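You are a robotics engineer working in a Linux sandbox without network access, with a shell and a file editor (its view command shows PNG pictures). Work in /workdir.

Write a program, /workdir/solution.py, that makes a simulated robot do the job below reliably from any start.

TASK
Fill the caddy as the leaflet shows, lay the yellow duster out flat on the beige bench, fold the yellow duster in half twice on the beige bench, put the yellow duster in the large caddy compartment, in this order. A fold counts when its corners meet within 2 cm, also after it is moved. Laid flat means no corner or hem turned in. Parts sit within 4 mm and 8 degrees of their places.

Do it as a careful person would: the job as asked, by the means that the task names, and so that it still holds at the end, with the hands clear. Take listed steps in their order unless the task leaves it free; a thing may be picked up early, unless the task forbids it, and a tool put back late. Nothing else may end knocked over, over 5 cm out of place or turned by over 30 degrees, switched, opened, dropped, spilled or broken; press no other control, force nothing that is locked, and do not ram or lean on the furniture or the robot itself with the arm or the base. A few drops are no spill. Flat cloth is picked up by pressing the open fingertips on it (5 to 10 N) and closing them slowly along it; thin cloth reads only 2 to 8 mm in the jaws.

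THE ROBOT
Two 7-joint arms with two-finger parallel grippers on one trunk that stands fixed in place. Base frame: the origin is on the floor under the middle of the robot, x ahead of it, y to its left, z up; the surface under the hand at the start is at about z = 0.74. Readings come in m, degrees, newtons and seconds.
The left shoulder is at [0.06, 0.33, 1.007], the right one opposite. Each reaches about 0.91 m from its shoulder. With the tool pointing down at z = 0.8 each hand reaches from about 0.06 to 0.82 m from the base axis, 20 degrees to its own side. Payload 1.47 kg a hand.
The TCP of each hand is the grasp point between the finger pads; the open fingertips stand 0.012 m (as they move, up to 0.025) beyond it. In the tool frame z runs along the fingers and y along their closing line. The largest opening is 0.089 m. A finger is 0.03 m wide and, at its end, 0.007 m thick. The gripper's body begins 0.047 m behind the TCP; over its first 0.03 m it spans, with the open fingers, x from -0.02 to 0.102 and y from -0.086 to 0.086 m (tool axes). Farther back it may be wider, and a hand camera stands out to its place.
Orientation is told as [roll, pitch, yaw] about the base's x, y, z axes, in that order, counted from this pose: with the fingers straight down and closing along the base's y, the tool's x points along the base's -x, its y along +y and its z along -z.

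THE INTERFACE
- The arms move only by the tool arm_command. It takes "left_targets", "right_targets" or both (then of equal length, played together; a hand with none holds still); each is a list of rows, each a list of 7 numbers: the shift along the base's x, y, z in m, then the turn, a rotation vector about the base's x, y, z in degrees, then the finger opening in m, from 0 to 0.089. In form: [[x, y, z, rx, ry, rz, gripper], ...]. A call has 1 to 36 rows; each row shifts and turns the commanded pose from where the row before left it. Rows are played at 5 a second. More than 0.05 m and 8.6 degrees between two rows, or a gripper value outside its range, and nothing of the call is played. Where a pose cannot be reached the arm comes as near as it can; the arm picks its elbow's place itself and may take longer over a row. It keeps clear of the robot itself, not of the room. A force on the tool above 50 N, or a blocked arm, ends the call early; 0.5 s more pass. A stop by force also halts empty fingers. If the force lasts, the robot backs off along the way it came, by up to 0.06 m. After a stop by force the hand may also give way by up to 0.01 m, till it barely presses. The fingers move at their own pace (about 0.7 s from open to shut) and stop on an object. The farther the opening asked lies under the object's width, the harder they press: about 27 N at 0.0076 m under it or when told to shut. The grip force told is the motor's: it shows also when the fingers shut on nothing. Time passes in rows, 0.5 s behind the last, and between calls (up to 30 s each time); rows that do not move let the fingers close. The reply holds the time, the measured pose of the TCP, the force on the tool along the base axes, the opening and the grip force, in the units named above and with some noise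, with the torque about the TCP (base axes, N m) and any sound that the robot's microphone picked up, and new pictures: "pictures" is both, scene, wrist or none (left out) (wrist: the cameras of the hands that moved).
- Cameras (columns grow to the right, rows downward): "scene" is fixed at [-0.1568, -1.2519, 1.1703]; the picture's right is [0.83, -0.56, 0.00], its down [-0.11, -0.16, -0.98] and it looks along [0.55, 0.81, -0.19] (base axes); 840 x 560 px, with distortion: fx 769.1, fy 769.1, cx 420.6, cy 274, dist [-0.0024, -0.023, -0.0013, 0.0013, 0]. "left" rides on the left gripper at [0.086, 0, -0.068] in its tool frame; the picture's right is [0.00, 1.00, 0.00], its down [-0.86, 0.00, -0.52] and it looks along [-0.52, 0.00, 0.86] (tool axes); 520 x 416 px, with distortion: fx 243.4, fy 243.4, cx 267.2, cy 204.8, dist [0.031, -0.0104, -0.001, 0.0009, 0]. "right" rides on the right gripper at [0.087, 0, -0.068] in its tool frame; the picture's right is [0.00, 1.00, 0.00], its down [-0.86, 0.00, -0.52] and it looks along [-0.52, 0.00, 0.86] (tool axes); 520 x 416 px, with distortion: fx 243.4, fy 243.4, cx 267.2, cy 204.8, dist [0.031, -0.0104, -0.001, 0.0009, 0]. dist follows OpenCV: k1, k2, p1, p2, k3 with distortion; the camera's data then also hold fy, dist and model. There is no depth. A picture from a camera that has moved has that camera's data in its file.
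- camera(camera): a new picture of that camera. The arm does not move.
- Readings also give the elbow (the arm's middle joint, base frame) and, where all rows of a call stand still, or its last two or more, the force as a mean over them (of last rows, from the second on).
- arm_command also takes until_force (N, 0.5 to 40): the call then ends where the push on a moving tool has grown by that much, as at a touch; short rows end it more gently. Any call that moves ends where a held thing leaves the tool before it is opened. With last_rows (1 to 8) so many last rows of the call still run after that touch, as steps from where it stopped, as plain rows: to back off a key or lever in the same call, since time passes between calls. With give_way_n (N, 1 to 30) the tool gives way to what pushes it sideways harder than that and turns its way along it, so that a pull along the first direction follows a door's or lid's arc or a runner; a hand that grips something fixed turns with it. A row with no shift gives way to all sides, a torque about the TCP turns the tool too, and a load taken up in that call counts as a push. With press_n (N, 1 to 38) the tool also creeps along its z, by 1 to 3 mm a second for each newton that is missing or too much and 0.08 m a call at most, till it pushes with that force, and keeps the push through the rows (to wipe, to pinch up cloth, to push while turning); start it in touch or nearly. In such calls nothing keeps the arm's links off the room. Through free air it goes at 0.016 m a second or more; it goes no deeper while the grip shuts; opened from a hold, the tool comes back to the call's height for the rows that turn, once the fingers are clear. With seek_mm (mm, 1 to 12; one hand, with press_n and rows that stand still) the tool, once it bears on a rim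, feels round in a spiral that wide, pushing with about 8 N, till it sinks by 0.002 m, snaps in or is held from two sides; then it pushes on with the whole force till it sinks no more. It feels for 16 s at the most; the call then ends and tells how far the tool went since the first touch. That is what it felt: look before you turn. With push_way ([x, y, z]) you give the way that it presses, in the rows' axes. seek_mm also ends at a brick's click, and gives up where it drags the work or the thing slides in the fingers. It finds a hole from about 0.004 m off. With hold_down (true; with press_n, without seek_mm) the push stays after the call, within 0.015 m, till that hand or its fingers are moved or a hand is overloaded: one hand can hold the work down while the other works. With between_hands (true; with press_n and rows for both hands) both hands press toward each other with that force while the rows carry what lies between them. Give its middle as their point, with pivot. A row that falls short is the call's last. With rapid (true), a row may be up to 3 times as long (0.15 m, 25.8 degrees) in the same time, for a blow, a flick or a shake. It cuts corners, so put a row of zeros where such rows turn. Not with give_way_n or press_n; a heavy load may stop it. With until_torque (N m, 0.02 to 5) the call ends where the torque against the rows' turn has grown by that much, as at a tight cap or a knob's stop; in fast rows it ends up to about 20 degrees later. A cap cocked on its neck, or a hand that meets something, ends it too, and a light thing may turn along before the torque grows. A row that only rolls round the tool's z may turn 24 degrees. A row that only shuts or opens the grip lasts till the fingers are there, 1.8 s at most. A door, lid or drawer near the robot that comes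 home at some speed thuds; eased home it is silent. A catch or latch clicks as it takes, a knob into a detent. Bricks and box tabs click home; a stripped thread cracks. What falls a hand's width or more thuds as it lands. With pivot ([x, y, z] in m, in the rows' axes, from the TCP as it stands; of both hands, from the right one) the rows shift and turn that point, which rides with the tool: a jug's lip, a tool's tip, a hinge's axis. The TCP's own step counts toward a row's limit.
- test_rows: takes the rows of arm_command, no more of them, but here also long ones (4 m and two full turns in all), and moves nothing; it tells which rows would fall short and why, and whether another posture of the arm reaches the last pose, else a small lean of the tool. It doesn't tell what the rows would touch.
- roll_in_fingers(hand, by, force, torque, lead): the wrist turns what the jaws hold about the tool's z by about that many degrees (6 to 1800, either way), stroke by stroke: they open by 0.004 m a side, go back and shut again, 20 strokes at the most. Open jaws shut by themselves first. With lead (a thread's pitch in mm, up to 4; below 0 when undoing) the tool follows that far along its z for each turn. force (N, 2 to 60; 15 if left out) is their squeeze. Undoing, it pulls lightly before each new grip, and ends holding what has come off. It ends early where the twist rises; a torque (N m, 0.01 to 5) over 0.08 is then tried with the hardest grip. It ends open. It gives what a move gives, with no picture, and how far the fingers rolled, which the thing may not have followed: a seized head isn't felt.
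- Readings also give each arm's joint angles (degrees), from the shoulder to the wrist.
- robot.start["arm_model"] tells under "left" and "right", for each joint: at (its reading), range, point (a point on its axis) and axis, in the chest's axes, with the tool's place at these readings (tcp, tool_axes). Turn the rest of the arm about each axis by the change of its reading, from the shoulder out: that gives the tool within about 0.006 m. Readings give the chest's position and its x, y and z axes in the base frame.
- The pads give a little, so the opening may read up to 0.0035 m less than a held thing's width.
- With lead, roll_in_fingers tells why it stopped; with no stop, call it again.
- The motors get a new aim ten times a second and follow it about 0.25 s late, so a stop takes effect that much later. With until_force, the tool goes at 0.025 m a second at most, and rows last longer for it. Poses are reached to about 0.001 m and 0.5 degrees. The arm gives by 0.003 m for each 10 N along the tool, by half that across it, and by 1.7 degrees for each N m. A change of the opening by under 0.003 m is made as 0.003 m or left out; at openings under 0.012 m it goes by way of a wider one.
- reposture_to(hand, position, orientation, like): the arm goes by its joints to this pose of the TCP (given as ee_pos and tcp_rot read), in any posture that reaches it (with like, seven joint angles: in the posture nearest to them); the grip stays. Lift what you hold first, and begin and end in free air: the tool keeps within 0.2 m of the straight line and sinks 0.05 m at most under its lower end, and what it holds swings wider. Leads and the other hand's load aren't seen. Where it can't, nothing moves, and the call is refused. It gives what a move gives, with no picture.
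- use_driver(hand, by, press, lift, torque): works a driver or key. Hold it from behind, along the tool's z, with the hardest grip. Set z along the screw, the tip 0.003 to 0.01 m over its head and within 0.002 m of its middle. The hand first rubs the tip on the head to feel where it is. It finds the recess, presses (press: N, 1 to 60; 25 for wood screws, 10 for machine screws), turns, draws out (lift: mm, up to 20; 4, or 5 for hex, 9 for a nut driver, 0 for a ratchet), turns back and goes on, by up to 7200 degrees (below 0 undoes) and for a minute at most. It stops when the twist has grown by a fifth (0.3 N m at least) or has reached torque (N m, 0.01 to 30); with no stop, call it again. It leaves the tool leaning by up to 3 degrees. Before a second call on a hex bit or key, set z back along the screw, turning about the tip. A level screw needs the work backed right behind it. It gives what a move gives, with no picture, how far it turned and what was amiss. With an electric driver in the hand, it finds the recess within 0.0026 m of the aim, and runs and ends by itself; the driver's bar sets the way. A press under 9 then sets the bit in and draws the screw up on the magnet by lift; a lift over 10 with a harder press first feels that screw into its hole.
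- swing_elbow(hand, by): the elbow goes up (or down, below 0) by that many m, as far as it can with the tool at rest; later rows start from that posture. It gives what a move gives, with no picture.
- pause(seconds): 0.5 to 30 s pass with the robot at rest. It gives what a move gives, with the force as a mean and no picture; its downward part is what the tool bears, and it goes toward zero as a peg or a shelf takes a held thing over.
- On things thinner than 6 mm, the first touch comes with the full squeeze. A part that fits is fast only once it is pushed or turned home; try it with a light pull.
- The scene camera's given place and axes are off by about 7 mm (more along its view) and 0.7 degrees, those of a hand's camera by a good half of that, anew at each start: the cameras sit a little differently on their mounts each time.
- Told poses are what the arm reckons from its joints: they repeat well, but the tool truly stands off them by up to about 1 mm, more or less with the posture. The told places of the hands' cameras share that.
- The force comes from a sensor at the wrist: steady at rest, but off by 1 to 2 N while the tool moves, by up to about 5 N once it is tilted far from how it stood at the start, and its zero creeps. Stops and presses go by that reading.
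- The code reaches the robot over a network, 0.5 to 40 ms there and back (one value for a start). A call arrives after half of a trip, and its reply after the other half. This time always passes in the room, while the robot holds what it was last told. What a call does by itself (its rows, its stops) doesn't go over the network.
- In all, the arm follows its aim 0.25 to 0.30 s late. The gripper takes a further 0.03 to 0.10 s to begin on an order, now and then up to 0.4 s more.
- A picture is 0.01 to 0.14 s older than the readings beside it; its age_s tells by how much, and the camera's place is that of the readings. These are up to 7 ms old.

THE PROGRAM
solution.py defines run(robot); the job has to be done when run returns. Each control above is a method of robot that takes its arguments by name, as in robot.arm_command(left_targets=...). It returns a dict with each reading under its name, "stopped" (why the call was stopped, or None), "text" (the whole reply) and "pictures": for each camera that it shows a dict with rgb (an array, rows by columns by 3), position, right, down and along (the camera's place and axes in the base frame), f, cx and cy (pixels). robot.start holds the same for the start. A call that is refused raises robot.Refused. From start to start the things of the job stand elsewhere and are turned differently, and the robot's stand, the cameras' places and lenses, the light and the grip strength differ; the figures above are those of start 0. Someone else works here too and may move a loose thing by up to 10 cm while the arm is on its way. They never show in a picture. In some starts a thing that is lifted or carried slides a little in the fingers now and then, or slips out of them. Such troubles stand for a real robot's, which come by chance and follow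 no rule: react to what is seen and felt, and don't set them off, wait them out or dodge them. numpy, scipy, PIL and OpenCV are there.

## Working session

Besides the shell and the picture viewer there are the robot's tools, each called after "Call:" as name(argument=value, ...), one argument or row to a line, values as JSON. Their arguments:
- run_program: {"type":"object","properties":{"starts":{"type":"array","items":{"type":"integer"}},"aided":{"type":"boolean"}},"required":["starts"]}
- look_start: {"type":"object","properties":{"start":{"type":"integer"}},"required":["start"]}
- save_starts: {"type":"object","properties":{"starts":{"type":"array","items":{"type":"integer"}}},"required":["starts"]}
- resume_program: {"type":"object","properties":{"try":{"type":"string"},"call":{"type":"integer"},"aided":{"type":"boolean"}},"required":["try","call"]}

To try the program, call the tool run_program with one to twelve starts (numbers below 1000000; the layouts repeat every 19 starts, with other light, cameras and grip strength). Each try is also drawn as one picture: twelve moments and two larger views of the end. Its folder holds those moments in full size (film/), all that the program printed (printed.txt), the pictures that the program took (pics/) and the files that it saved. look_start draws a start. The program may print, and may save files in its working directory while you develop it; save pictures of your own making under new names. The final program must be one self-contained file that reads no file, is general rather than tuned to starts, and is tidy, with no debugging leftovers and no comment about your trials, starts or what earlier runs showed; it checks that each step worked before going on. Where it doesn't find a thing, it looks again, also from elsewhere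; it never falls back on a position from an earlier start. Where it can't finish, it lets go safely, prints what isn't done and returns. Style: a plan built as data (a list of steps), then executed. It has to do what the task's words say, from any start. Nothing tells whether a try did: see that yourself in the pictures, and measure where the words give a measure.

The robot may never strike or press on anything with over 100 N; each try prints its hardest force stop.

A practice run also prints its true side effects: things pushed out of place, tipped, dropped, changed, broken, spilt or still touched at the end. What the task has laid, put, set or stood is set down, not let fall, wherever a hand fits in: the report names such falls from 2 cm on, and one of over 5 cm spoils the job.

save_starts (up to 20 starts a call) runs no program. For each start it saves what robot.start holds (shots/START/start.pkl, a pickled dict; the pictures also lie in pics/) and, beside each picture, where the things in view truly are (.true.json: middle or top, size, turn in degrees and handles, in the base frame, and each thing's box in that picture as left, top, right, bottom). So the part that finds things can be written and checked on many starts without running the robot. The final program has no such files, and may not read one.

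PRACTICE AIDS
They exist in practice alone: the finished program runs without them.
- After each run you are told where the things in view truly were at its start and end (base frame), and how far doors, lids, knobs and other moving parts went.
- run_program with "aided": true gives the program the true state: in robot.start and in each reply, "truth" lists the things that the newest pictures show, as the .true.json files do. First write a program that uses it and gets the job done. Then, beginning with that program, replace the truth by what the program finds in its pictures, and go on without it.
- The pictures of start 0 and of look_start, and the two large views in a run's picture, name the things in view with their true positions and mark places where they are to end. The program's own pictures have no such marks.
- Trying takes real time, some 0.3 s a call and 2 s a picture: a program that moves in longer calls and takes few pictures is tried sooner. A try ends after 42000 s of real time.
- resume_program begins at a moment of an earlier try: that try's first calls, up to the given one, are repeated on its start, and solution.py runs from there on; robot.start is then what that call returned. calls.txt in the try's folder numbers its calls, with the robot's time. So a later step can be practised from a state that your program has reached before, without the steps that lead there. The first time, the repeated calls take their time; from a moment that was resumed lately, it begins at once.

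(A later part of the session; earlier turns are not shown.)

```bash
cd /workdir && cat dev/f.py; echo ------; cat dev/r.py; echo ------; cat dev/wrap.py; echo -----; cat tools/b.sh
```

```text
def tsheet():
    return np.array(TRUTH['yellow duster']['own_corners'])
def tilted(tip,yaw,h,th,opening):
    R=leaning(yaw,-left_of(heading(h))*th); return Aim(tip-R[:,2]*tip_length(opening),R,opening)
def slide(H,h,p,yaw,q,twist,top=0.012,force=3):
    H.rise(h); H.travel(h,at(p,0.88),tool(yaw)); H.grip([h],OPEN)
    H.go(h,Aim(at(p,BENCH+top+tip_length(OPEN))),step=0.03)
    H.move({h:[Aim()]*6},press_n=force)
    H.move({h:[Aim(at(q,H.aim[h].place[2]),tool(yaw+twist))]},press_n=force,step=0.008,spin=5)
    log('AT',H.place(h),H.force(h))
    H.shift(h,UP*0.08)
def take(H,h,e,yaw,th=45):
    """e: point of the bench's edge"""
    g=0.07; a=tilted(e+vec(-0.016,0,0.09),yaw,0,th,g)
    H.rise(h); H.travel(h,a.place,a.axes); H.grip([h],g); H.look(h)
    H.go(h,tilted(e+vec(-0.016,0,0.0),yaw,0,th,g),tilted(e+vec(-0.005,0,0.0),yaw,0,th,g),step=0.02); H.look(h)
    H.go(h,*[tilted(e+vec(-0.005,0,z),yaw,0,th,o) for z,o in ((0.002,0.055),(0.004,0.04),(0.005,0.025),(0.006,0.012),(0.006,0),(0.006,0),(0.006,0))]); H.look(h)
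    log('PINCH',H.width(h),H.squeeze(h),H.force(h))
------
def run(robot):
    H=Hands(robot); S=Scene(H); F=Folder(H,S); E=0.23; h=LEFT
    C=tsheet(); c=C.mean(0)
    slide(H,h,vec(c[0]+0.075,c[1],0),180,vec(E-0.03+0.152,-0.05,0),-90); H.rise(h); peek(H,'turned')
    C=tsheet(); near=C[C[:,0]<0.3].mean(0); far=C[C[:,0]>0.3].mean(0); log('AT',near,far)
    e=vec(E,-0.05,BENCH); take(H,h,e,90); peek(H,'taken')
    x0=E-0.005; x1=far[0]-(x0-near[0]); dy=far[1]-near[1]
    path=[tilted(vec((x0+x1)/2-(x1-x0)/2*math.cos(a),e[1]+dy*a/math.pi,BENCH+0.006+0.008*a/math.pi+0.095*math.sin(a)),90,0,45-65*a/math.pi,0.0) for a in np.linspace(0,math.pi,11)[1:]]
    H.go(h,*path[:5],step=0.015); H.look(h); peek(H,'mid')
    H.go(h,*path[5:],step=0.015); H.look(h); peek(H,'laid'); log('PINCH',H.width(h))
    H.grip([h],0.03); H.look(h); H.go(h,Aim(H.aim[h].place+vec(0.03,0,0.02)),Aim(H.aim[h].place+vec(0.03,0,0.08)),step=0.01)
    F.centre=vec(x1-0.05,-0.05,BENCH); F.see(); peek(H,'free')
------

import pickle as _pk, time as _tm, sys as _sys, traceback as _tb
np.set_printoptions(precision=4,suppress=True,linewidth=200)
_log=open('log.txt','w')
def log(*a): _log.write(' '.join(str(x) for x in a)+'\n'); _log.flush()
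_print=print
def print(*a): _print(*a); log('PRINT',*a)
TRUTH={}
Pose.__repr__=lambda p:f"({p.x*1000:.1f},{p.y*1000:.1f},{wrap(p.yaw):.2f}"+(f",z{p.lift*1000:.0f})" if abs(p.lift)>1e-4 else ")")
def tpose(n): t=TRUTH.get(n); return Pose(*t['centre'][:2],t['yaw']+90) if t else Pose(0,0,0)
def terr(part,pose):
    """true pose seen from the given one"""
    ns={'long divider':['long divider'],'sponge':['pink sponge'],'cream cleaner':['cream cleaner bottle'],'glass spray':['glass spray bottle']}.get(part.name,['short divider0','short divider1'])
    return min((replace(pose,lift=0).sees(tpose(n)) for n in ns),key=lambda p:norm(p.centre))
def tnames(part): return {'long divider':['long divider'],'sponge':['pink sponge'],'cream cleaner':['cream cleaner bottle'],'glass spray':['glass spray bottle']}.get(part.name,['short divider0','short divider1'])
def tslide(part,held):
    ts=[TRUTH[n] for n in tnames(part) if n in TRUTH]
    if not ts: return ''
    t=max(ts,key=lambda t:t['centre'][2]); d=held.sees(Pose(*t['centre'][:2],t['yaw']+90))
    return f"{replace(d,lift=0)} dz{(t['centre'][2]+t['size'][2]/2-held.lift-part.shape.top)*1000:.0f} tilt{t.get('tilt')}"
class _Rec:
    def __init__(s,r): s._r=r; s.start={"arm_model":ARM,**r.start}; s.Refused=r.Refused; s.n=0; s.t0=_tm.time(); s.clock=0; s.note(r.start)
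    def note(s,r):
        k=0
        for t in r.get('truth') or []:
            n=t['name']
            if n=='short divider': n+=str(k); k+=1
            TRUTH[n]=t
    def __getattr__(s,name):
        f=getattr(s._r,name)
        def call(**kw):
            r=f(**kw); s.n+=1; s.note(r); s.clock=r.get('clock',s.clock)
            fr=_sys._getframe(1); names=[]
            while fr and len(names)<3:
                n=fr.f_code.co_name
                if n not in ('play','move','go','look','shift','<module>','<lambda>','run','_run','<listcomp>','<genexpr>') and fr.f_code.co_filename==call.__code__.co_filename: names.append(n)
                fr=fr.f_back
            tag='<'.join(names)
            if name=='camera':
                p=r['pictures'][kw['camera']]
                _pk.dump({'tag':tag,'cam':kw['camera'],'truth':r.get('truth'),'reading':{k:v for k,v in getattr(s,'last',{}).items() if k not in('pictures','text')},'pic':dict(p)},open(f'v_{s.n:04d}.pkl','wb'))
                log(f'  #{s.n} camera {kw["camera"]} {tag}')
            elif name=='test_rows': log(f'  #{s.n} test {tag}',[str(v)[:110] for k,v in r.items() if 'short' in k])
            else:
                s.last=r
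                hs=[h for h in HANDS if h+'_targets' in kw or kw.get('hand')==h] or HANDS
                ex=[l[:150] for l in r['text'].split('\n') if not l.startswith(('clock','left_','right_','chest')) and 'joints allow' not in l]
                log(f'  #{s.n} {s.clock:.0f}s/{_tm.time()-s.t0:.0f} {tag}',*[f"{h[0]}:{np.array(r[h+'_ee_pos'])} {np.array(r[h+'_tcp_rot'])} F{np.array(r[h+'_wrist_force'])} T{np.array(r[h+'_torque'])} w{r[h+'_grip_width']} j{np.round(r[h+'_joint angles']).astype(int).tolist()}".replace('  ',' ') for h in hs],*ex)
            return r
        return call
_run=run
def run(robot):
    try: _run(_Rec(robot))
    except Exception as e: log(_tb.format_exc()); print("CRASH",repr(e))
def tcloth():
    t=TRUTH.get('yellow duster')
    if not t: return ''
    C=np.array(t['own_corners']); g=[round(norm(C[i]-C[j])*1000) for i,j in ((0,1),(1,2),(2,3),(3,0),(0,2),(1,3))]
    return f"open {t['lies_open']} top {t['top_z']} gaps {g} at {np.round(C.mean(0)[:2],3)} z {[int(z*1000-741) for z in C[:,2]]}"
def tnear(p):
    t=TRUTH.get('yellow duster')
    if not t: return ''
    d=np.linalg.norm((np.array(t['own_corners'])-p)[:,:2],axis=1); return f"c{d.argmin()}:{d.min()*1000:.0f}"
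Pinch.__repr__=lambda p:f"({p.point[0]:.3f},{p.point[1]:.3f},{wrap(p.yaw):.0f})"
def peek(H,tag,cam='scene'):
    H.robot.camera(camera=cam); t=TRUTH.get('yellow duster')
    if t: C=np.array(t['own_corners']); log('PEEK',tag,tcloth().split(' at ')[0],np.round((C-vec(*C.mean(0)[:2],0.741))*1000).astype(int).tolist())
-----
#!/bin/bash
# b.sh [experiment file] : development build
cd /workdir; cat src/*.py $1 dev/arm.py dev/wrap.py > solution.py; python -m py_compile solution.py && rm -rf __pycache__
```

```bash
cd /workdir && cat src/70_sheet.py src/80_duster.py
```

```text
# ---------------------------------------------------------------- seeing the duster

SIDE = 0.3
STRIDE = 0.002


def yellowness(view, bare):
    """For each pixel, from 0 on the bench to 1 on the duster; `bare` are points that mostly lie on bare bench."""
    warm, blue = view.smooth[..., :2].mean(2), view.smooth[..., 2]
    pixels = view.project(bare)
    tints = view.sample(blue / (warm + 1), pixels)[view.shows(pixels) & (view.sample(warm, pixels) > 50)]
    tints = tints[(tints > 0.55) & (tints < 1.0)]
    expected = warm * (np.median(tints) if len(tints) else 0.75)
    return np.clip((expected - blue) / (expected + 10) / 0.6, 0, 1)


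def line_through(points):
    """The middle of the points, their line's direction from first to last, and how far they stray from it."""
    middle = points.mean(0)
    _, spreads, axes = np.linalg.svd(points - middle, full_matrices=False)
    return middle, axes[0] * np.sign(axes[0] @ (points[-1] - points[0])), spreads[1] / math.sqrt(len(points))


def crossing(first, second):
    (start, along, _), (other, other_along, _) = first, second
    return start + along * (left_of(other_along) @ (other - start)) / (left_of(other_along) @ along)


@dataclass
class Spot:
    """A place on the outline to take the duster by, and how much it looks like a true corner."""
    index: int
    point: np.ndarray
    before: np.ndarray
    after: np.ndarray
    inward: np.ndarray
    merit: float = 0.0

    def pinch(self, hem, side):
        """The pinch beside the spot, with its pleat along the hem that leads to the other hand."""
        if not self.merit:
            return Pinch(at(self.point + 0.018 * self.inward, BENCH), bearing(hem))
        inward = left_of(hem) * np.sign(left_of(hem) @ self.inward)
        along = 0.018 + 0.016 * np.clip((hem @ side) / max(inward @ side, 0.3), -0.5, 1.0)
        return Pinch(at(self.point + 0.016 * inward + along * hem, BENCH), bearing(hem))


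class Sheet:
    """The duster's outline, anticlockwise, with how far from flat on the bench each point of it is."""

    def __init__(self, views, centre, z=BENCH + 0.001):
        self.points = grid(centre, (0.32, 0.36), 0.001, z)
        shares = []
        for view in views:
            pixels = view.project(self.points)
            shown = np.where(view.shows(pixels) & (view.sample(view.light, pixels) > 25), 1.0, np.nan)
            shares.append(shown * view.sample(yellowness(view, self.points[::10, ::10]), pixels))
        least, most = (np.nan_to_num(pick.reduce(shares)) for pick in (np.fmin, np.fmax))
        labels, _ = ndimage.label(ndimage.binary_opening(least > 0.5, iterations=2))
        sizes = np.bincount(labels.ravel(), minlength=2)[1:]
        self.area = sizes.max() * 1e-6
        if self.area < 0.004:
            return
        self.inside = ndimage.binary_fill_holes(ndimage.binary_dilation(labels == 1 + sizes.argmax(), iterations=4)
                                                & (least > 0.5))
        self.area, self.centre = self.inside.sum() * 1e-6, self.points[self.inside].mean(0)
        self.trace()
        self.whole = bool(np.isfinite(self.beside(np.fmin.reduce(shares), [0.004])).all())
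        self.raised = np.clip(self.beside(most - least, np.arange(-0.002, 0.02, 0.001)), 0, 1).sum(1) * 0.001
        self.square_up()

    def trace(self):
        contours, _ = cv2.findContours(self.inside.astype(np.uint8), cv2.RETR_EXTERNAL, cv2.CHAIN_APPROX_NONE)
        cells = max(contours, key=len)[:, 0]
        ring = ndimage.gaussian_filter1d(self.points[cells[:, 1], cells[:, 0]], 1.5, axis=0, mode="wrap")
        ring = np.concatenate([ring, ring[:1]])
        run = np.concatenate([[0], np.cumsum(np.linalg.norm(np.diff(ring, axis=0), axis=1))])
        self.outline = np.column_stack([np.interp(np.arange(0, run[-1], STRIDE), run, axis) for axis in ring.T])
        along = np.roll(self.outline, -3, 0) - np.roll(self.outline, 3, 0)
        self.outward = np.cross(along, UP) / np.maximum(np.linalg.norm(along, axis=1, keepdims=True), 1e-9)

    def beside(self, image, offsets):
        """A map's values at those distances outside each point of the outline."""
        spots = self.outline[:, None] + self.outward[:, None] * np.asarray(offsets)[:, None]
        cells = (spots - self.points[0, 0])[..., :2] / 0.001
        return ndimage.map_coordinates(image, np.moveaxis(cells, -1, 0), order=1, cval=np.nan)

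    def stretch(self, start, end):
        """The indices of the outline from one to the other."""
        return np.arange(start, start + (end - start) % len(self.outline) + 1) % len(self.outline)

    def spots(self):
        """The outline's corners, and points at even steps between them."""
        ring, arm = self.outline, round(0.024 / STRIDE)
        back, ahead = (np.roll(ring, side * arm, 0) - ring for side in (1, -1))
        angles = np.degrees(np.arctan2(np.cross(ahead, back)[:, 2], (ahead * back).sum(1))) % 360
        sharp = (angles == ndimage.minimum_filter1d(angles, 2 * arm, mode="wrap")) & (angles < 135)
        spots = [Spot(k, ring[k], level(back[k]), level(ahead[k]), -self.outward[k])
                 for k in range(0, len(ring), arm) if angles[k] < 200]
        for k in np.flatnonzero(sharp):
            sides = self.stretch(k - 18, k - 3), self.stretch(k + 3, k + 18)
            before, after = (line_through(ring[side]) for side in sides)
            angle = math.degrees(math.acos(np.clip(-before[1] @ after[1], -1, 1)))
            point = crossing(before, after) if 30 < angle < 150 else ring[k]
            blunt = norm(point - ring[k])
            raised = float(np.nanmean(self.raised[self.stretch(k - 15, k + 15)]))
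            merit = 1 / (1 + ((angle - 90) / 18) ** 2 + (blunt / 0.006) ** 2 + (raised / 0.005) ** 2
                         + ((before[2] + after[2]) / 0.0015) ** 2)
            spots.append(Spot(int(k), point if blunt < 0.005 else ring[k], -before[1], after[1], -self.outward[k], merit))
        return spots

    def pairs(self):
        """Pairs of spots, the second anticlockwise of the first, with the likeliest ends of one near hem first."""
        options = []
        for first, second in permutations(self.spots(), 2):
            between, apart = self.stretch(first.index, second.index), norm(second.point - first.point)
            if 0.13 < apart < 0.315 and len(between) * STRIDE < 0.33:
                flat, far = np.mean(self.raised[between] < 0.004), first.point[0] + second.point[0]
                options.append((first.merit + second.merit + 0.3 * flat + apart - far, first, second))
        return [option[1:] for option in sorted(options, key=lambda option: -option[0])]

    def square_up(self):
        """Fits four straight sides: their corners and lengths, the outline's worst stray and the corners' curl."""
        rough = cv2.boxPoints(cv2.minAreaRect(np.float32(self.outline[:, :2] * 1000))) / 1000
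        ends = sorted(int(np.argmin(np.linalg.norm(self.outline[:, :2] - corner, axis=1))) for corner in rough)
        sides = [self.outline[self.stretch(start, end)] for start, end in zip(ends, np.roll(ends, -1))]
        self.corners, self.stray = self.outline[ends], 1.0
        if min(map(len, sides)) >= 20:
            lines = [line_through(side[3:-3]) for side in sides]
            self.corners = np.array([crossing(lines[k - 1], lines[k]) for k in range(4)])
            strays = [np.abs((side - middle) @ left_of(along)).max() for side, (middle, along, _) in zip(sides, lines)]
            self.stray = max(*strays, *np.linalg.norm(self.corners - self.outline[ends], axis=1) / 2)
        self.sides = np.linalg.norm(np.roll(self.corners, -1, 0) - self.corners, axis=1)
        self.curls = np.array([self.raised[self.stretch(end - 10, end + 10)].mean() for end in ends])


# ---------------------------------------------------------------- handling the duster

HEM_PINCH, FOLD_PINCH = 0.04, 0.05
HANGING = 0.273


@dataclass
class Pinch:
    """Where a hand's fingertips are, and the tool's yaw: the pleat between them runs along it."""
    point: np.ndarray
    yaw: float

    def moved(self, offset):
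        return Pinch(self.point + offset, self.yaw)


def swing(start, end, count=6):
    """Stages from one to the other, rising first; a pair of hands turns about its middle."""
    stages, middles = [], [np.mean([pinch.point for pinch in ends.values()], 0) for ends in (start, end)]
    for share in np.linspace(0, 1, count + 1)[1:]:
        late = share ** 1.5
        middle = middles[0] + (middles[1] - middles[0]) * vec(late, late, share ** 0.7)
        stages.append({})
        for hand in start:
            before, after = start[hand].point - middles[0], end[hand].point - middles[1]
            arm = heading(bearing(before) + late * wrap(bearing(after) - bearing(before)))
            stages[-1][hand] = Pinch(middle + arm * (norm(before) + late * (norm(after) - norm(before))),
                                     start[hand].yaw + late * (end[hand].yaw - start[hand].yaw))
    return stages


def laying(end, direction, length, drag):
    """Stages that lay down cloth hanging that far, with a drag along the direction, up to the end."""
    curve = [(length + drag * 5 / 3, length + 0.025), (length + drag * 2 / 3, length - 0.008),
             (length - 0.03, length - 0.03), (0.15 * length, 0.17 * length), (0.0, 0.005)]
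    return [{hand: pinch.moved(UP * height - direction * back) for hand, pinch in end.items()} for back, height in curve]


class Folder:
    """Spreads, folds and stows the duster."""

    def __init__(self, hands, scene):
        self.hands = hands
        self.scene = scene
        self.centre = None

    def see(self):
        """Finds the duster's outline, from above and from three sides."""
        hands = self.hands
        hands.rise(LEFT)
        hands.park(RIGHT)
        centre = self.work_spot() if self.centre is None else self.centre
        for attempt in range(4):
            views = [hands.look_from(LEFT, *self.viewpoint(centre, 180, 0))]
            sheet = Sheet(views, centre)
            if sheet.area < 0.004:
                centre = self.work_spot() + vec(0, 0.25, 0) * (-1) ** attempt
                continue
            centre = at(sheet.centre, BENCH)
            views += [hands.look_from(LEFT, *self.viewpoint(centre, yaw, 32)) for yaw in (90, 215, 335)]
            sheet, self.centre = Sheet(views, centre), centre
            log('SEE',round(sheet.area/0.09,3),sheet.whole,round(sheet.stray,4),np.round(sheet.sides*1000),np.round(sheet.curls*1000),tcloth())
            if sheet.whole:
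                return sheet
        raise Trouble("the duster was not found")

    def viewpoint(self, target, yaw, slant):
        """The reachable pose nearest to one that looks at the target along that heading and slant."""
        options = []
        for change, less, nearer in product((0, 20, -20), (0, 8, 16, 24), (0, 0.05, 0.1, 0.15, 0.25)):
            eye = target + 0.4 * UP - heading(yaw + change) * (0.4 * math.tan(math.radians(slant - less)) - 0.06)
            axes = tool(yaw + change, min(max(CAMERA_TILT - slant + less, 0), 40))
            place = eye - axes @ CAMERA_IN_TOOL + nearer * level(SHOULDER[LEFT] - eye)
            options.append((abs(change) / 40 + less / 8 + nearer / 0.04, place, axes))
        for _, place, axes in sorted(options, key=lambda option: option[0]):
            if self.hands.posture(LEFT, place, axes) is not None:
                return place, axes
        raise Trouble("the duster lies out of sight")

    def fingertips(self, hand, pinch, opening=0.0, most=32):
        """The aim that puts the fingertips there, leaning no more than reach needs; or None."""
        for lean in range(0, most + 1, 4):
            axes = leaning(pinch.yaw, -left_of(level(pinch.point - SHOULDER[hand])) * lean)
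            place = pinch.point - axes[:, 2] * tip_length(opening) + UP * abs(axes[2, 1]) * (opening / 2 + 0.004)
            if self.hands.posture(hand, place, axes, opening) is not None:
                return Aim(place, axes)
        return None

    def aims(self, stages, opening=0.0, most=32):
        """Each hand's aims through the stages; None if any of them is out of reach or too near to something."""
        paths, obstacles = {hand: [] for hand in stages[0]}, self.scene.obstacles()
        body = np.concatenate([box(*block) for block in gripper_blocks(opening)])
        for stage in stages:
            for hand, pinch in stage.items():
                aim = self.fingertips(hand, pinch, opening, most)
                if aim is None or gripper_gaps(aim.place, aim.axes, opening, obstacles).min() < 0.008:
                    return None
                paths[hand].append(aim)
            for one, other in permutations([path[-1] for path in paths.values()], 2):
                if gripper_gaps(one.place, one.axes, opening, body @ other.axes.T + other.place).min() < 0.004:
                    return None
        return paths

    def pinch(self, pinches, opening):
        """Takes the duster at those places; tells whether each hand holds it."""
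        hands = self.hands
        low = {hand: Aim(at(pinch.point, BENCH + 0.0045 + tip_length(opening)), tool(pinch.yaw))
               for hand, pinch in pinches.items()}
        middle = np.mean([pinch.point for pinch in pinches.values()], 0)
        for hand, pinch in pinches.items():
            apart = level(pinch.point - middle) * max(0.12 - norm(pinch.point - middle), 0)
            standby = self.fingertips(hand, pinch.moved(apart + UP * (CLEAR - BENCH - 0.02)))
            hands.rise(hand)
            hands.travel(hand, standby.place, standby.axes)
        hands.move({hand: [Aim(aim.place + UP * 0.07, aim.axes, opening), aim] for hand, aim in low.items()}, step=0.03)
        hands.move({hand: [Aim()] * 3 + [Aim(opening=0.0)] * 3 for hand in pinches}, press_n=7)
        log('PINCH',[hands.width(h) for h in pinches],[np.round((hands.place(h)-low[h].place)*1000,1) for h in pinches])
        return self.holds(pinches)

    def holds(self, hands):
        return all(self.hands.width(hand) > 0.0012 for hand in hands)

    def release(self, hands, opening):
        self.hands.move({hand: [Aim(opening=opening)] * 3 + [Aim(self.hands.aim[hand].place + UP * 0.06)]
                         for hand in hands}, step=0.03)

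    def stretch(self):
        """Moves the hands apart until the cloth between them is taut; tells how far apart they are then."""
        hands = self.hands
        left, right = (hands.aim[hand].place for hand in HANDS)
        way = level(left - right)
        more = way * (0.36 - norm(left - right)) / 2
        hands.move({LEFT: [Aim(left + more)], RIGHT: [Aim(right - more)]}, step=0.002, until_force=2.5)
        hands.move({hand: [Aim(hands.aim[hand].place - side * 0.002 * way)] for hand, side in zip(HANDS, (1, -1))})
        log('STRETCH',round(norm(hands.place(LEFT) - hands.place(RIGHT)),4))
        return norm(hands.aim[LEFT].place - hands.aim[RIGHT].place)

    def spreading(self, spot, yaws, apart):
        """The stages that lay the duster out on the spot, and those that then brush its far hem over."""
        end = {hand: Pinch(spot + vec(HANGING - SIDE / 2, side * apart / 2, 0), yaws[hand])
               for hand, side in zip(HANDS, (1, -1))}
        brush = [{hand: pinch.moved(vec(ahead, 0, up)) for hand, pinch in end.items()}
                 for ahead, up in ((0.0, 0.008), (0.07, 0.008), (0.06, 0.06))]
        return laying(end, heading(0), HANGING, 0.06), brush

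    def work_spot(self):
        """The middle of a free square of bench on which both hands can spread the duster."""
        for back, aside in sorted(product((0, 0.04, 0.08), np.arange(0, 0.3, 0.02)), key=sum):
            spot = vec(max(self.scene.edge + 0.19, 0.5) + back, -aside, BENCH)
            lay, brush = self.spreading(spot, {LEFT: -90, RIGHT: 90}, SIDE)
            if np.abs(self.scene.obstacles() - spot)[:, :2].max(1).min() > SIDE / 2 + 0.04:
                if self.aims(lay) and self.aims(brush, 0.06):
                    return spot
        raise Trouble("there is no room to spread the duster")

    def ways_to_open(self, sheet, spot):
        """Yields pinches on the outline, best first, with the hands' yaws once aloft and their aims on the way up."""
        for first, second in sheet.pairs()[:200]:
            ends = first.pinch(first.after, first.before), second.pinch(second.before, second.after)
            for (left, right), flips in product((ends, ends[::-1]), product((0, 180), repeat=2)):
                axis, apart = bearing(left.point - right.point), norm(left.point - right.point)
                pinches = {hand: Pinch(one.point, one.yaw + flip) for hand, one, flip in zip(HANDS, (left, right), flips)}
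                yaws = {hand: pinches[hand].yaw + wrap(90 - axis) + wrap(axis + facing - one.yaw)
                        for hand, one, facing in zip(HANDS, (left, right), (180, 0))}
                if abs(wrap(90 - axis)) < 110 and self.aims([pinches], HEM_PINCH, 0):
                    lift = self.aims(swing(pinches, self.spreading(spot, yaws, apart)[0][0]))
                    if lift and self.aims(self.spreading(spot, yaws, HANGING)[0]):
                        log('PAIR',round(first.merit,2),round(second.merit,2),round(apart,3),round(axis),flips,tnear(first.point),tnear(second.point))
                        yield pinches, yaws, lift

    def open_out(self, sheet):
        """Takes the duster by two places on its outline, stretches it in the air and lays it down again."""
        hands, spot = self.hands, self.work_spot()
        pinches, yaws, lift = next(self.ways_to_open(sheet, spot), (None,) * 3)
        if pinches is None:
            raise Trouble("the duster cannot be reached")
        apart = norm(pinches[LEFT].point - pinches[RIGHT].point)
        if self.pinch(pinches, HEM_PINCH) and hands.move(lift):
            apart = self.stretch()
        if hands.place(LEFT)[2] > BENCH + 0.06:
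            lay, brush = self.spreading(spot, yaws, apart)
            hands.move(self.aims(lay), step=0.02)
            hands.grip(HANDS, 0.06)
            hands.move(self.aims(brush, 0.06), step=0.012)
            self.centre = spot
        else:
            self.release(HANDS, HEM_PINCH)

    def spread(self):
        """Lays the duster out flat; gives its outline then."""
        for attempt in range(10):
            sheet = self.see()
            if sheet.sides.min() > 0.297 and sheet.stray < 0.007 and sheet.curls.max() < 0.006 + 0.002 * attempt:
                return sheet
            self.open_out(sheet)
        raise Trouble("the duster does not lie flat")

    def ways_to_fold(self, sheet, spot):
        """Yields costs, pinches on a line that halves the duster, and where and which way to lay it down."""
        middles = (sheet.corners + np.roll(sheet.corners, -1, 0)) / 2
        for k in np.flatnonzero(sheet.sides > 0.25):
            way = level(middles[k] - middles[k - 2])
            ends = at(middles[k] - 0.019 * way, BENCH), at(middles[k - 2] + 0.019 * way, BENCH)
            half = norm(ends[0] - ends[1]) / 2
            for flips, axis, side, ahead, aside in product(product((0, 180), repeat=2), (90, 0, 180), (1, -1),
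                                                           (0, 0.04), (0, 0.04, -0.04, -0.08, 0.08)):
                twist = wrap(axis - bearing(way))
                if abs(twist) < 50:
                    yaws = bearing(way) + 180 + flips[0], bearing(way) + flips[1]
                    direction = side * left_of(heading(axis))
                    middle = spot + vec(ahead, aside, 0) + 0.06 * direction
                    end = {hand: Pinch(middle + heading(axis) * half * sign, yaw + twist)
                           for hand, sign, yaw in zip(HANDS, (1, -1), yaws)}
                    cost = abs(twist) / 20 + sum(flips) / 360 + (ahead + abs(aside)) / 0.04 + (axis != 90) + (side > 0) / 2
                    yield cost, {hand: Pinch(*one) for hand, one in zip(HANDS, zip(ends, yaws))}, end, direction

    def fold(self, sheet):
        """Lifts the duster by its middle line, so that the halves hang together, and lays it down."""
        spot = self.work_spot()
        spot[0] = max(self.scene.edge + 0.12, 0.45)
        ways = sorted(self.ways_to_fold(sheet, spot), key=lambda way: way[0])
        for most, (cost, pinches, end, direction) in product((0, 8, 16), ways):
            lay = laying(end, direction, 0.128, 0.04)
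            paths = self.aims([pinches], FOLD_PINCH, 0) and self.aims(swing(pinches, lay[0], 4) + lay[1:], 0.0, most)
            if paths:
                break
        else:
            raise Trouble("the duster cannot be reached to fold it")
        log('FOLD',most,round(cost,1),pinches,end,direction)
        if self.pinch(pinches, FOLD_PINCH):
            self.hands.move({hand: path[:4] for hand, path in paths.items()}, step=0.02)
            peek(self.hands,'hang')
            self.hands.move({hand: path[4:] for hand, path in paths.items()}, step=0.015)
            peek(self.hands,'laid')
        self.release(HANDS, 0.02)
        self.hands.move({hand: [Aim(self.hands.aim[hand].place + UP * 0.1 + sign * 0.04 * level(end[LEFT].point - end[RIGHT].point))] for hand, sign in zip(HANDS, (1, -1))})
        self.centre = np.mean([pinch.point for pinch in end.values()], 0) - 0.06 * direction
```

```bash
cd /workdir && cat src/20_view.py src/50_scene.py; cat dev/e.py
```

```text
# ---------------------------------------------------------------- pictures

class View:
    """A hand camera's picture; `mount` corrects the camera's told place (3 in m) and axes (3 in degrees)."""

    def __init__(self, picture, mount, fingers):
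        self.picture = picture
        self.mount = mount
        self.rgb = np.asarray(picture["rgb"], np.float32)
        self.focal = vec(picture["f"], picture.get("fy", picture["f"]))
        self.middle = vec(picture["cx"], picture["cy"])
        self.dist = np.asarray(picture.get("dist", np.zeros(5)), float)
        self.size = vec(self.rgb.shape[1], self.rgb.shape[0])
        self.smooth = cv2.GaussianBlur(self.rgb, (0, 0), 0.8)
        self.light = self.smooth.mean(2)
        self.fingers = fingers
        self.blank([])

    def frame(self, mount=None):
        mount = self.mount if mount is None else mount
        axes = np.column_stack([self.picture[key] for key in ("right", "down", "along")])
        return self.picture["position"] + axes @ mount[:3], axes @ turn(mount[3:])

    @property
    def eye(self):
        return self.frame()[0]

    def project(self, points, mount=None):
        eye, axes = self.frame(mount)
        seen = (np.asarray(points) - eye) @ axes
        depth = np.maximum(seen[..., 2], 1e-3)
        x, y = np.clip(seen[..., 0] / depth, -2, 2), np.clip(seen[..., 1] / depth, -2, 2)
        k1, k2, p1, p2, k3 = self.dist
        r2 = np.minimum(x * x + y * y, 3.0)
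        gain = 1 + r2 * (k1 + r2 * (k2 + r2 * k3))
        bent = np.stack([x * gain + 2 * p1 * x * y + p2 * (r2 + 2 * x * x),
                         y * gain + 2 * p2 * x * y + p1 * (r2 + 2 * y * y)], -1)
        return bent * self.focal + self.middle

    def rays(self, pixels):
        matrix = np.array([[self.focal[0], 0, self.middle[0]], [0, self.focal[1], self.middle[1]], [0, 0, 1]])
        flat = cv2.undistortPoints(np.asarray(pixels, float).reshape(-1, 1, 2), matrix, self.dist)[:, 0]
        return np.column_stack([flat, np.ones(len(flat))]) @ self.frame()[1].T

    def on_level(self, pixels, z):
        rays, eye = self.rays(pixels), self.eye
        return eye + rays * ((z - eye[2]) / np.minimum(rays[:, 2], -1e-3))[:, None]

    def silhouette(self, bodies, margin):
        """The pixels that the bodies, each given by its points, cover or come near."""
        image = np.zeros(self.light.shape, np.uint8)
        for points in bodies:
            hull = cv2.convexHull(np.rint(self.project(points)).astype(np.int32))
            cv2.fillConvexPoly(image, hull, 1)
            cv2.polylines(image, [hull], True, 1, 2 * margin)
        return image > 0

    def blank(self, bodies):
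        """Marks the gripper and the bodies as hiding what lies behind them."""
        self.clear = ~(self.silhouette(self.fingers, 7) | self.silhouette(bodies, 3))
        self.clear[int(0.89 * self.size[1]):] = False
        return self

    def without(self, bodies):
        return copy.copy(self).blank(bodies)

    def shows(self, pixels):
        """Which pixels lie in the picture, off the gripper and off what is blanked out."""
        return np.all((pixels >= 1) & (pixels <= self.size - 2), -1) & (self.sample(self.clear, pixels) > 0.5)

    def share(self, colour):
        """For each pixel, from 0 to 1, how surely it has the colour."""
        return np.clip((self.smooth @ colour / (self.light + 12) - 0.1) / 0.14, 0, 1)

    def sample(self, image, pixels):
        flat = np.asarray(pixels, np.float32).reshape(-1, 2)
        padded = np.concatenate([flat, np.zeros((-len(flat) % 1000, 2), np.float32)]).reshape(-1, 1000, 2)
        values = cv2.remap(np.asarray(image, np.float32), padded, None, cv2.INTER_LINEAR)
        return values.reshape(-1, *image.shape[2:])[:len(flat)].reshape(*pixels.shape[:-1], *image.shape[2:])


def grid(centre, half, step, z):
    """Points on a level, indexed by x, then y."""
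    xs = centre[0] + np.arange(-round(half[0] / step), round(half[0] / step) + 1) * step
    ys = centre[1] + np.arange(-round(half[1] / step), round(half[1] / step) + 1) * step
    x, y = np.meshgrid(xs, ys, indexing="ij")
    return np.stack([x, y, np.full_like(x, z)], -1)


def peak(profiles):
    """Where each row of values is highest, between the samples, and how high."""
    rows = np.arange(len(profiles))
    best = np.clip(np.argmax(profiles, 1), 1, profiles.shape[1] - 2)
    low, top, high = (profiles[rows, best + k] for k in (-1, 0, 1))
    return best + np.clip((low - high) / np.minimum(2 * (low + high - 2 * top), -1e-6), -1, 1), top



# ---------------------------------------------------------------- keeping track of the kit

class Scene:
    """Where the caddy, the rack and the parts stand, as last seen by the left hand's camera."""

    def __init__(self, hands):
        self.hands = hands
        self.caddy = self.rack = None
        self.where = {}

    def home(self, part):
        return self.caddy.then(part.home)

    def obstacles(self, skip=None):
        heights = np.arange(0, 0.27, 0.015)
        leaflet = self.rack.world([(0.27 + 0.7 * height, y, BENCH + height)
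                                   for height in heights for y in np.arange(-0.24, 0.241, 0.015)])
        return np.concatenate([leaflet, self.caddy.world(CADDY.body)]
                              + [pose.world(part.shape.body) for part, pose in self.where.items() if part is not skip])

    def uncovered(self, views, spot=None, skip=None):
        """The views without the loose parts that stand nearer to the camera than the spot."""
        return [view.without([pose.world(part.shape.body) for part, pose in self.where.items()
                              if part in LOOSE and part is not skip and
                              (spot is None or norm((pose.centre - view.eye)[:2]) < norm((spot - view.eye)[:2]))])
                for view in views]

    def find_caddy(self, views, slack=None):
        views = self.uncovered(views)
        pose, support = fit_outline(CADDY, views, self.caddy, 14 if slack else 5, slack) if self.caddy else (None, 0)
        if support < 0.6:
            pose = search(CADDY, views, (0.6, 0.35), (0.3, 0.45))
            pose, support = fit_outline(CADDY, views, pose, 14, slack) if pose else (None, 0)
        if support < (0.6 if self.caddy else 0.2):
            return False
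        before, self.caddy = self.caddy, pose
        for part, its_pose in self.where.items():
            if np.all(abs(before.local(its_pose.centre)[:2]) < CADDY_HALF):
                self.where[part] = pose.then(before.sees(its_pose))
        return True

    def find_rack(self, views):
        self.rack = search_rack(views, (self.caddy.x - 0.16, self.caddy.y), (0.2, 0.3))
        if self.rack:
            self.hands.wall = self.rack.y + 0.28
            self.where.update((part, self.rack.then(place)) for part, place in zip(DIVIDERS, RACK_PLACES))
        return self.rack is not None

    def follow(self, part, views, reach=5):
        """Refines the part's pose if it is seen at about its last known place."""
        if part not in self.where:
            return False
        pose = self.where[part]
        pose, support = fit_outline(part.shape, self.uncovered(views, pose.centre, part), pose, reach)
        if support > 0.4:
            self.where[part] = pose
        return support > 0.4

    def find(self, part, views):
        """Searches the bench for a loose part."""
        if part is not PAD and PAD in self.where:
            views = [view.without([self.where[PAD].world(SPONGE.body)]) for view in views]
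        pose = search(part.shape, views, (self.rack.x + 0.03, self.rack.y - 0.12), (0.2, 0.42))
        if pose is None:
            return False
        pose.lift = part.home.lift * np.all(abs(self.caddy.local(pose.centre)[:2]) < CADDY_HALF)
        pose, support = fit_outline(part.shape, views, pose, 5)
        if support > 0.4:
            self.where[part] = white_side_back(views, pose) if part is PAD else pose
        return support > 0.4

    def look_around(self):
        """Yields pictures of the caddy and the rack from all sides that the arm can get to."""
        for x, y, z, wrist, pitch in ((-0.05, -0.22, 1.1, 80, 10), (-0.22, -0.15, 1.15, 60, 10), (0.03, 0, 1.05, 170, 10),
                                      (-0.18, 0, 1.2, 170, 31), (-0.05, 0.12, 1.08, 250, 10), (-0.22, 0.15, 1.15, 300, 10)):
            eye = at(self.caddy.centre + vec(x, y, 0), z)
            eye[1] = min(eye[1], self.hands.wall - 0.05)
            axes = tool(self.hands.arm[LEFT].outward(eye) + wrist, pitch)
            if self.hands.posture(LEFT, eye - axes @ CAMERA_IN_TOOL, axes) is not None:
                yield self.hands.look_from(LEFT, eye - axes @ CAMERA_IN_TOOL, axes)

    def survey(self):
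        """Finds the caddy, the rack and the parts, and learns from the caddy how the camera sits on the hand."""
        views = []
        for x, y in ((0.46, 0.33), (0.5, 0.1), (0.56, 0.3)):
            views.append(self.hands.look_from(LEFT, vec(x, y, 1.15), tool(180, CAMERA_TILT)))
            if self.find_caddy(views):
                break
        else:
            raise Trouble("the caddy was not found")
        for view in self.look_around():
            views.append(view)
            if len(views) >= 3 and not self.rack:
                self.find_caddy(views, slack=(0.004, 0.4))
                self.find_rack(views)
        self.find_caddy(views, slack=(0.003, 0.3))
        views = [view.blank([]) for view in views]
        if not self.find_rack(views):
            raise Trouble("the rack with the dividers was not found")
        for part in LOOSE:
            if not self.find(part, views):
                self.hunt(part)

    def hunt(self, part):
        """Looks for a part from all sides; the other loose ones are followed on the way."""
        self.hands.rise(LEFT)
        self.hands.grip([LEFT], OPEN)
        views = list(self.look_around())
        self.find_caddy(views)
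        seen = {one: self.follow(one, views) or one in LOOSE and self.find(one, views) for one in (*LOOSE, part)}
        if not seen[part]:
            raise Trouble(f"the {part.name} was not found")

    def read_label(self, part):
        """Walks round a bottle until an edge of its label shows well."""
        views, out = [], self.hands.arm[LEFT].outward(self.where[part].centre)
        for wrist in (180, 90, 270, 30, 330, 135, 225):
            view = self.hands.look_at(LEFT, at(self.where[part].centre, BENCH + 0.07), out + wrist, 40, 0.3)
            views += [view] if view else []
            if view and not self.follow(part, [view], 8):
                if self.find(part, [view]):
                    views = [view]
                else:
                    self.hunt(part)
                    views = []
            pose = self.where[part]
            pose.yaw, strength = label_yaw(part.shape, self.uncovered(views, pose.centre, part), pose)
            if strength > 0.5:
                return
def run(robot):
    H=Hands(robot); S=Scene(H); F=Folder(H,S)
    H.park(RIGHT)
    S.survey(); S.edge=S.rack.x-0.1315; log('MOUNT',H.mount[LEFT].tolist())
    S.where={p:q for p,q in S.where.items() if q.y>S.caddy.y-0.2}
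    log('SPOT',F.work_spot())
    try:
        sh=F.spread(); peek(H,'flat')
        for k in range(2):
            F.fold(sh); sh=F.see(); peek(H,'fold')
    except Trouble as e: print('TROUBLE',e); return
```

```bash
cd /workdir && cat src/60_caddy.py src/40_grips.py
```

```text
# ---------------------------------------------------------------- filling the caddy

SLOT_SEARCH = [(0, 0, 0), (0.8, 0, 0), (-0.8, 0, 0), (0, 0.7, 0), (0, -0.7, 0), (1.6, 0, 0), (-1.6, 0, 0),
               *product((0.6, -0.6), (0.8, -0.8), (0.3, -0.3)), *product((0, 1.3, -1.3), (1.5, -1.5), (0,))]


class Packer:
    """Moves the kit's parts with the left hand."""

    def __init__(self, hands, scene):
        self.hands = hands
        self.scene = scene

    def fit(self, part):
        """Brings the part to its place in the caddy and checks it there."""
        for _ in range(5):
            if part.shape.round:
                self.scene.read_label(part)
            turns = (0, 180) if part in DIVIDERS else (0,)
            if self.move(part, [self.scene.home(part).then(Pose(0, 0, yaw)) for yaw in turns]):
                if self.sits_right(part):
                    return
        raise Trouble(f"the {part.name} is not in its place")

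    def move(self, part, goals):
        choice = choose_grip(self.hands, part, self.scene.where[part], goals, self.scene.obstacles(part))
        if choice is None:
            raise Trouble(f"the {part.name} cannot be reached")
        grip, goal, lift = choice
        log('PLAN',part.name,self.scene.where[part],goal,lift,grip.point,yaw_and_lean(grip.axes))
        if not self.take(part, grip, lift):
            return False
        self.hands.travel(LEFT, *grip.on(goal, lift))
        self.check_hold(part)
        return self.put(part, grip, self.scene.caddy.sees(goal), lift)

    def take(self, part, grip, lift):
        hands, scene = self.hands, self.scene
        planned = scene.where[part]
        hands.rise(LEFT)
        hands.travel(LEFT, *grip.on(planned, lift if part in DIVIDERS else 0.11))
        for up in (None, 0.05):
            if up:
                hands.go(LEFT, Aim(*grip.on(scene.where[part], up)))
            hands.wait([LEFT], 1)
            ok = scene.follow(part, [hands.look(LEFT)])
            log('FOLLOW',part.name,ok,scene.where[part],terr(part,scene.where[part]))
            if not ok or norm(scene.where[part].centre - planned.centre) > 0.006:
                scene.hunt(part)
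                return False
        pose = scene.where[part]
        hands.grip([LEFT], part.approach, 4)
        if part in DIVIDERS and room_for(part, grip, pose, scene.caddy.world(CADDY.body)) < 0.003:
            self.lower(grip, pose, [(0.023, 0.002)], 3.0)
            for opening in (0.024, 0.034, part.approach):
                hands.grip([LEFT], opening)
        if self.lower(grip, pose, [(0.0, 0.004)], 3.0) > 0.004:
            hands.rise(LEFT)
            return False
        hands.grip([LEFT], part.shut, 4)
        hands.shift(LEFT, UP * 0.03, step=0.01)
        hands.go(LEFT, Aim(*grip.on(pose, lift)))
        self.check_hold(part)
        return True

    def check_hold(self, part):
        if not (0.0015 < self.hands.width(LEFT) < part.width + 0.003 and self.hands.squeeze(LEFT) > 1.2):
            log('LOST',part.name,self.hands.place(LEFT),self.hands.width(LEFT),self.hands.squeeze(LEFT))
            self.hands.rise(LEFT); self.hands.grip([LEFT],OPEN); list(self.scene.look_around())
            raise Trouble('lost '+part.name)

    def sight_caddy(self, part, grip):
        """Looks for the caddy past the part in the hand."""
        hands, scene = self.hands, self.scene
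        hands.wait([LEFT], 1)
        view, axes = hands.look(LEFT), hands.axes(LEFT)
        top = grip.holding(UP * part.shape.top, hands.place(LEFT), axes)
        held = Pose(top[0], top[1], bearing((axes @ grip.axes.T)[:, 0]), top[2] - part.shape.top)
        before = scene.caddy
        ok = scene.find_caddy([view.without([grip.holding(part.shape.body, hands.place(LEFT), axes)])])
        log('HOVER',part.name,ok,before.sees(scene.caddy),'TRUE',tslide(part,held))

    def lower(self, grip, pose, stages, force):
        """Lowers the tool through the stages (height, step a row) until it touches; tells its height over the pose."""
        place, axes = grip.on(pose)
        heights = [self.hands.aim[LEFT].place[2] - place[2]]
        self.hands.go(LEFT, Aim(place + UP * heights[0], axes))
        for height, step in stages:
            heights += list(np.linspace(heights[-1], height, max(math.ceil((heights[-1] - height) / step), 0) + 1)[1:])
        self.hands.go(LEFT, *[Aim(place + UP * height) for height in heights], until_force=force)
        return self.hands.place(LEFT)[2] - place[2]

    def slot_in(self, part, grip, inside):
        """Feels for the slot: first lengthwise past the caddy's rim, then sideways between the ribs."""
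        hands, goal = self.hands, self.scene.caddy.then(inside)
        ribs = 0.043 if part is LONG else 0.021
        if part is not LONG:
            off_wall = self.scene.caddy.then(replace(inside, y=inside.y + 0.002))
            self.lower(grip, off_wall, [(0.04, 0.003), (0.034, 0.005)], 2.0)
        for across, along, yaw in SLOT_SEARCH:
            aim = goal.then(Pose(across / 1000, along / 1000, yaw))
            height = self.lower(grip, aim, [(ribs + 0.007, 0.002), (ribs - 0.004, 0.0008)], 2.0)
            through = not hands.reading["stopped"]
            if through:
                height = self.lower(grip, aim, [(0.01, 0.003), (-0.005, 0.0015)], 4.0)
            e=goal.local(grip.holding(UP*0.765,hands.place(LEFT),hands.axes(LEFT)))
            log('DOWN',part.name,across,along,yaw,through,round(height,4),np.round(e[:2]*1000,1),hands.reading['left_torque'])
            self.check_hold(part)
            if height < ribs - 0.004:
                return True
            hands.shift(LEFT, UP * (0.007 if part is LONG else 0.004))
        return False

    def put(self, part, grip, inside, lift):
        hands, scene = self.hands, self.scene
        scene.where.pop(part, None)
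        hands.go(LEFT, Aim(*grip.on(scene.caddy.then(inside), min(lift, 0.1))))
        self.sight_caddy(part, grip)
        goal = scene.caddy.then(inside)
        hands.go(LEFT, Aim(*grip.on(goal, 0.068)))
        self.check_hold(part)
        if part in LOOSE:
            log('DOWN',part.name,round(self.lower(grip, goal, [(0.016, 0.005), (-0.005, 0.0015)], 2.0),4))
        elif not self.slot_in(part, grip, inside):
            hands.look(LEFT)
            raise Trouble('blocked')
        self.check_hold(part)
        hands.grip([LEFT], part.width + (0.005 if part is PAD else 0.01))
        hands.shift(LEFT, UP * 0.04, step=0.02)
        hands.go(LEFT, Aim(*grip.on(goal, lift), OPEN))
        scene.where[part] = goal
        return True

    def sits_right(self, part):
        hands, scene = self.hands, self.scene
        views = [hands.look(LEFT), hands.look_at(LEFT, at(scene.where[part].centre, BENCH + 0.06), 60, 35, 0.32)]
        a = scene.find_caddy(views)
        b = scene.follow(part, views, 8)
        pose = scene.where[part]
        if part.shape.round:
            pose.yaw, strength = label_yaw(part.shape, scene.uncovered(views, pose.centre, part), pose)
            log('label',strength)
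        miss = scene.home(part).sees(pose)
        log('SITS',part.name,a,b,miss,'true',terr(part,tpose('caddy').then(part.home)))
        return True


# ---------------------------------------------------------------- choosing a grip

@dataclass(eq=False)
class Part:
    """One part of the kit: its place in the caddy's frame, the jaws' openings, and grips as (offset, depth)."""
    name: str
    shape: Shape
    home: Pose
    width: float
    approach: float
    shut: float
    grips: tuple


LONG = Part("long divider", LONG_DIVIDER, Pose(0, -0.046, 90), 0.003, 0.014, 0.0,
            ((0.0, 0.026), (0.012, 0.026), (0.025, 0.02), (0.04, 0.02), (0.06, 0.026)))
FAR = Part("far short divider", SHORT_DIVIDER, Pose(0.034, -0.101, 0), 0.003, 0.014, 0.0,
           ((0.0, 0.026), (0.012, 0.026), (0.024, 0.026)))
NEAR = replace(FAR, name="near short divider", home=Pose(-0.034, -0.101, 0))
PAD = Part("sponge", SPONGE, Pose(-0.0678, -0.1003, 0, 0.003), 0.03, 0.046, 0.021,
           ((0.0, 0.024), (0.012, 0.024), (0.024, 0.024)))
CLEANER = Part("cream cleaner", CREAM, Pose(0, -0.1003, 0, 0.003), 0.028, 0.05, 0.0, ((0.0, 0.028),))
SPRAYER = Part("glass spray", SPRAY, Pose(0.0678, -0.1003, 0, 0.003), 0.027, 0.05, 0.0, ((0.0, 0.035),))
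DIVIDERS, LOOSE = (LONG, FAR, NEAR), (PAD, CLEANER, SPRAYER)


@dataclass
class Grip:
    """The tool's pose in the frame of the part that it holds."""
    point: np.ndarray
    axes: np.ndarray
    cost: float = 0.0

    def on(self, pose, lift=0.0):
        return pose.world(self.point) + UP * lift, turn(UP * pose.yaw) @ self.axes

    def holding(self, points, place, axes):
        """Where the part's points are with the tool at that pose."""
        return (points - self.point) @ self.axes @ axes.T + place


def grips_of(part):
    """All ways to take a standing part from above."""
    yaws = range(0, 360, 15) if part.shape.round else (90, 270)
    for yaw, pitch, (offset, depth) in product(yaws, (0, 10, -10, 20, -20, 30, -30), part.grips):
        axes = tool(yaw, pitch)
        for y in {offset, -offset}:
            point = vec(0.0, y, part.shape.top - depth + 0.006) - (tip_length(part.width) - 0.006) * axes[:, 2]
            yield Grip(point, axes, abs(pitch) / 10 + offset / 0.02)


def room_for(part, grip, pose, obstacles):
    """The least gap between the obstacles and the gripper on its way down to the grip, less a margin for tall ones."""
    near = obstacles[np.linalg.norm((obstacles - pose.world(grip.point))[:, :2], axis=1) < 0.19]
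    margins = 0.004 * (near[:, 2] > SPONGE.top + 0.004)
    return min((gripper_gaps(*grip.on(pose, up), part.approach, near) - margins).min(initial=1.0)
               for up in (0.0, 0.03, 0.06))


def carrying_lift(hands, part, grip, start, goal, obstacles):
    """The highest lift within reach at which part and gripper pass over all obstacles; or None."""
    tree = cKDTree(obstacles)
    for lift in (0.18, 0.15, 0.12, 0.09):
        ends = [hands.posture(LEFT, *grip.on(pose, lift), part.approach) for pose in (goal, start)]
        if any(joints is None for joints in ends):
            continue
        route = hands.route(LEFT, *ends[::-1], part.width)
        for joints in np.concatenate([np.linspace(*leg, 10) for leg in zip(route, route[1:])]):
            points, _, axes = hands.arm[LEFT].forward(joints)
            if min(tree.query(grip.holding(part.shape.body, points[7], axes))[0].min(),
                   gripper_gaps(points[7], axes, part.width, obstacles).min()) < 0.015:
                return None
        return lift
    return None


def choose_grip(hands, part, start, goals, obstacles):
    """The best grip that takes the part from its start to one of the goals, that goal and the lift; or None."""
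    options, tall = [], obstacles[obstacles[:, 2] > CADDY_RIM + 0.005]
    for grip in grips_of(part):
        room = room_for(part, grip, start, tall if part in DIVIDERS else obstacles)
        for goal in goals if room > 0.001 else []:
            least, cost = min(room, room_for(part, grip, goal, tall)), grip.cost
            for place, axes in (grip.on(start), grip.on(goal)):
                wrist = abs((yaw_and_lean(axes)[0] - hands.arm[LEFT].outward(place)) % 360 - 180)
                cost += wrist / 180 + max(wrist - 140, 0) / 10
            if least > 0.001:
                options.append((cost + max(0.008 - least, 0) / 0.002, grip, goal))
    for _, grip, goal in sorted(options, key=lambda option: option[0]):
        if all(hands.posture(LEFT, *grip.on(pose), part.approach) is not None for pose in (goal, start)):
            lift = carrying_lift(hands, part, grip, start, goal, obstacles)
            if lift:
                return grip, goal, lift
    return None
```

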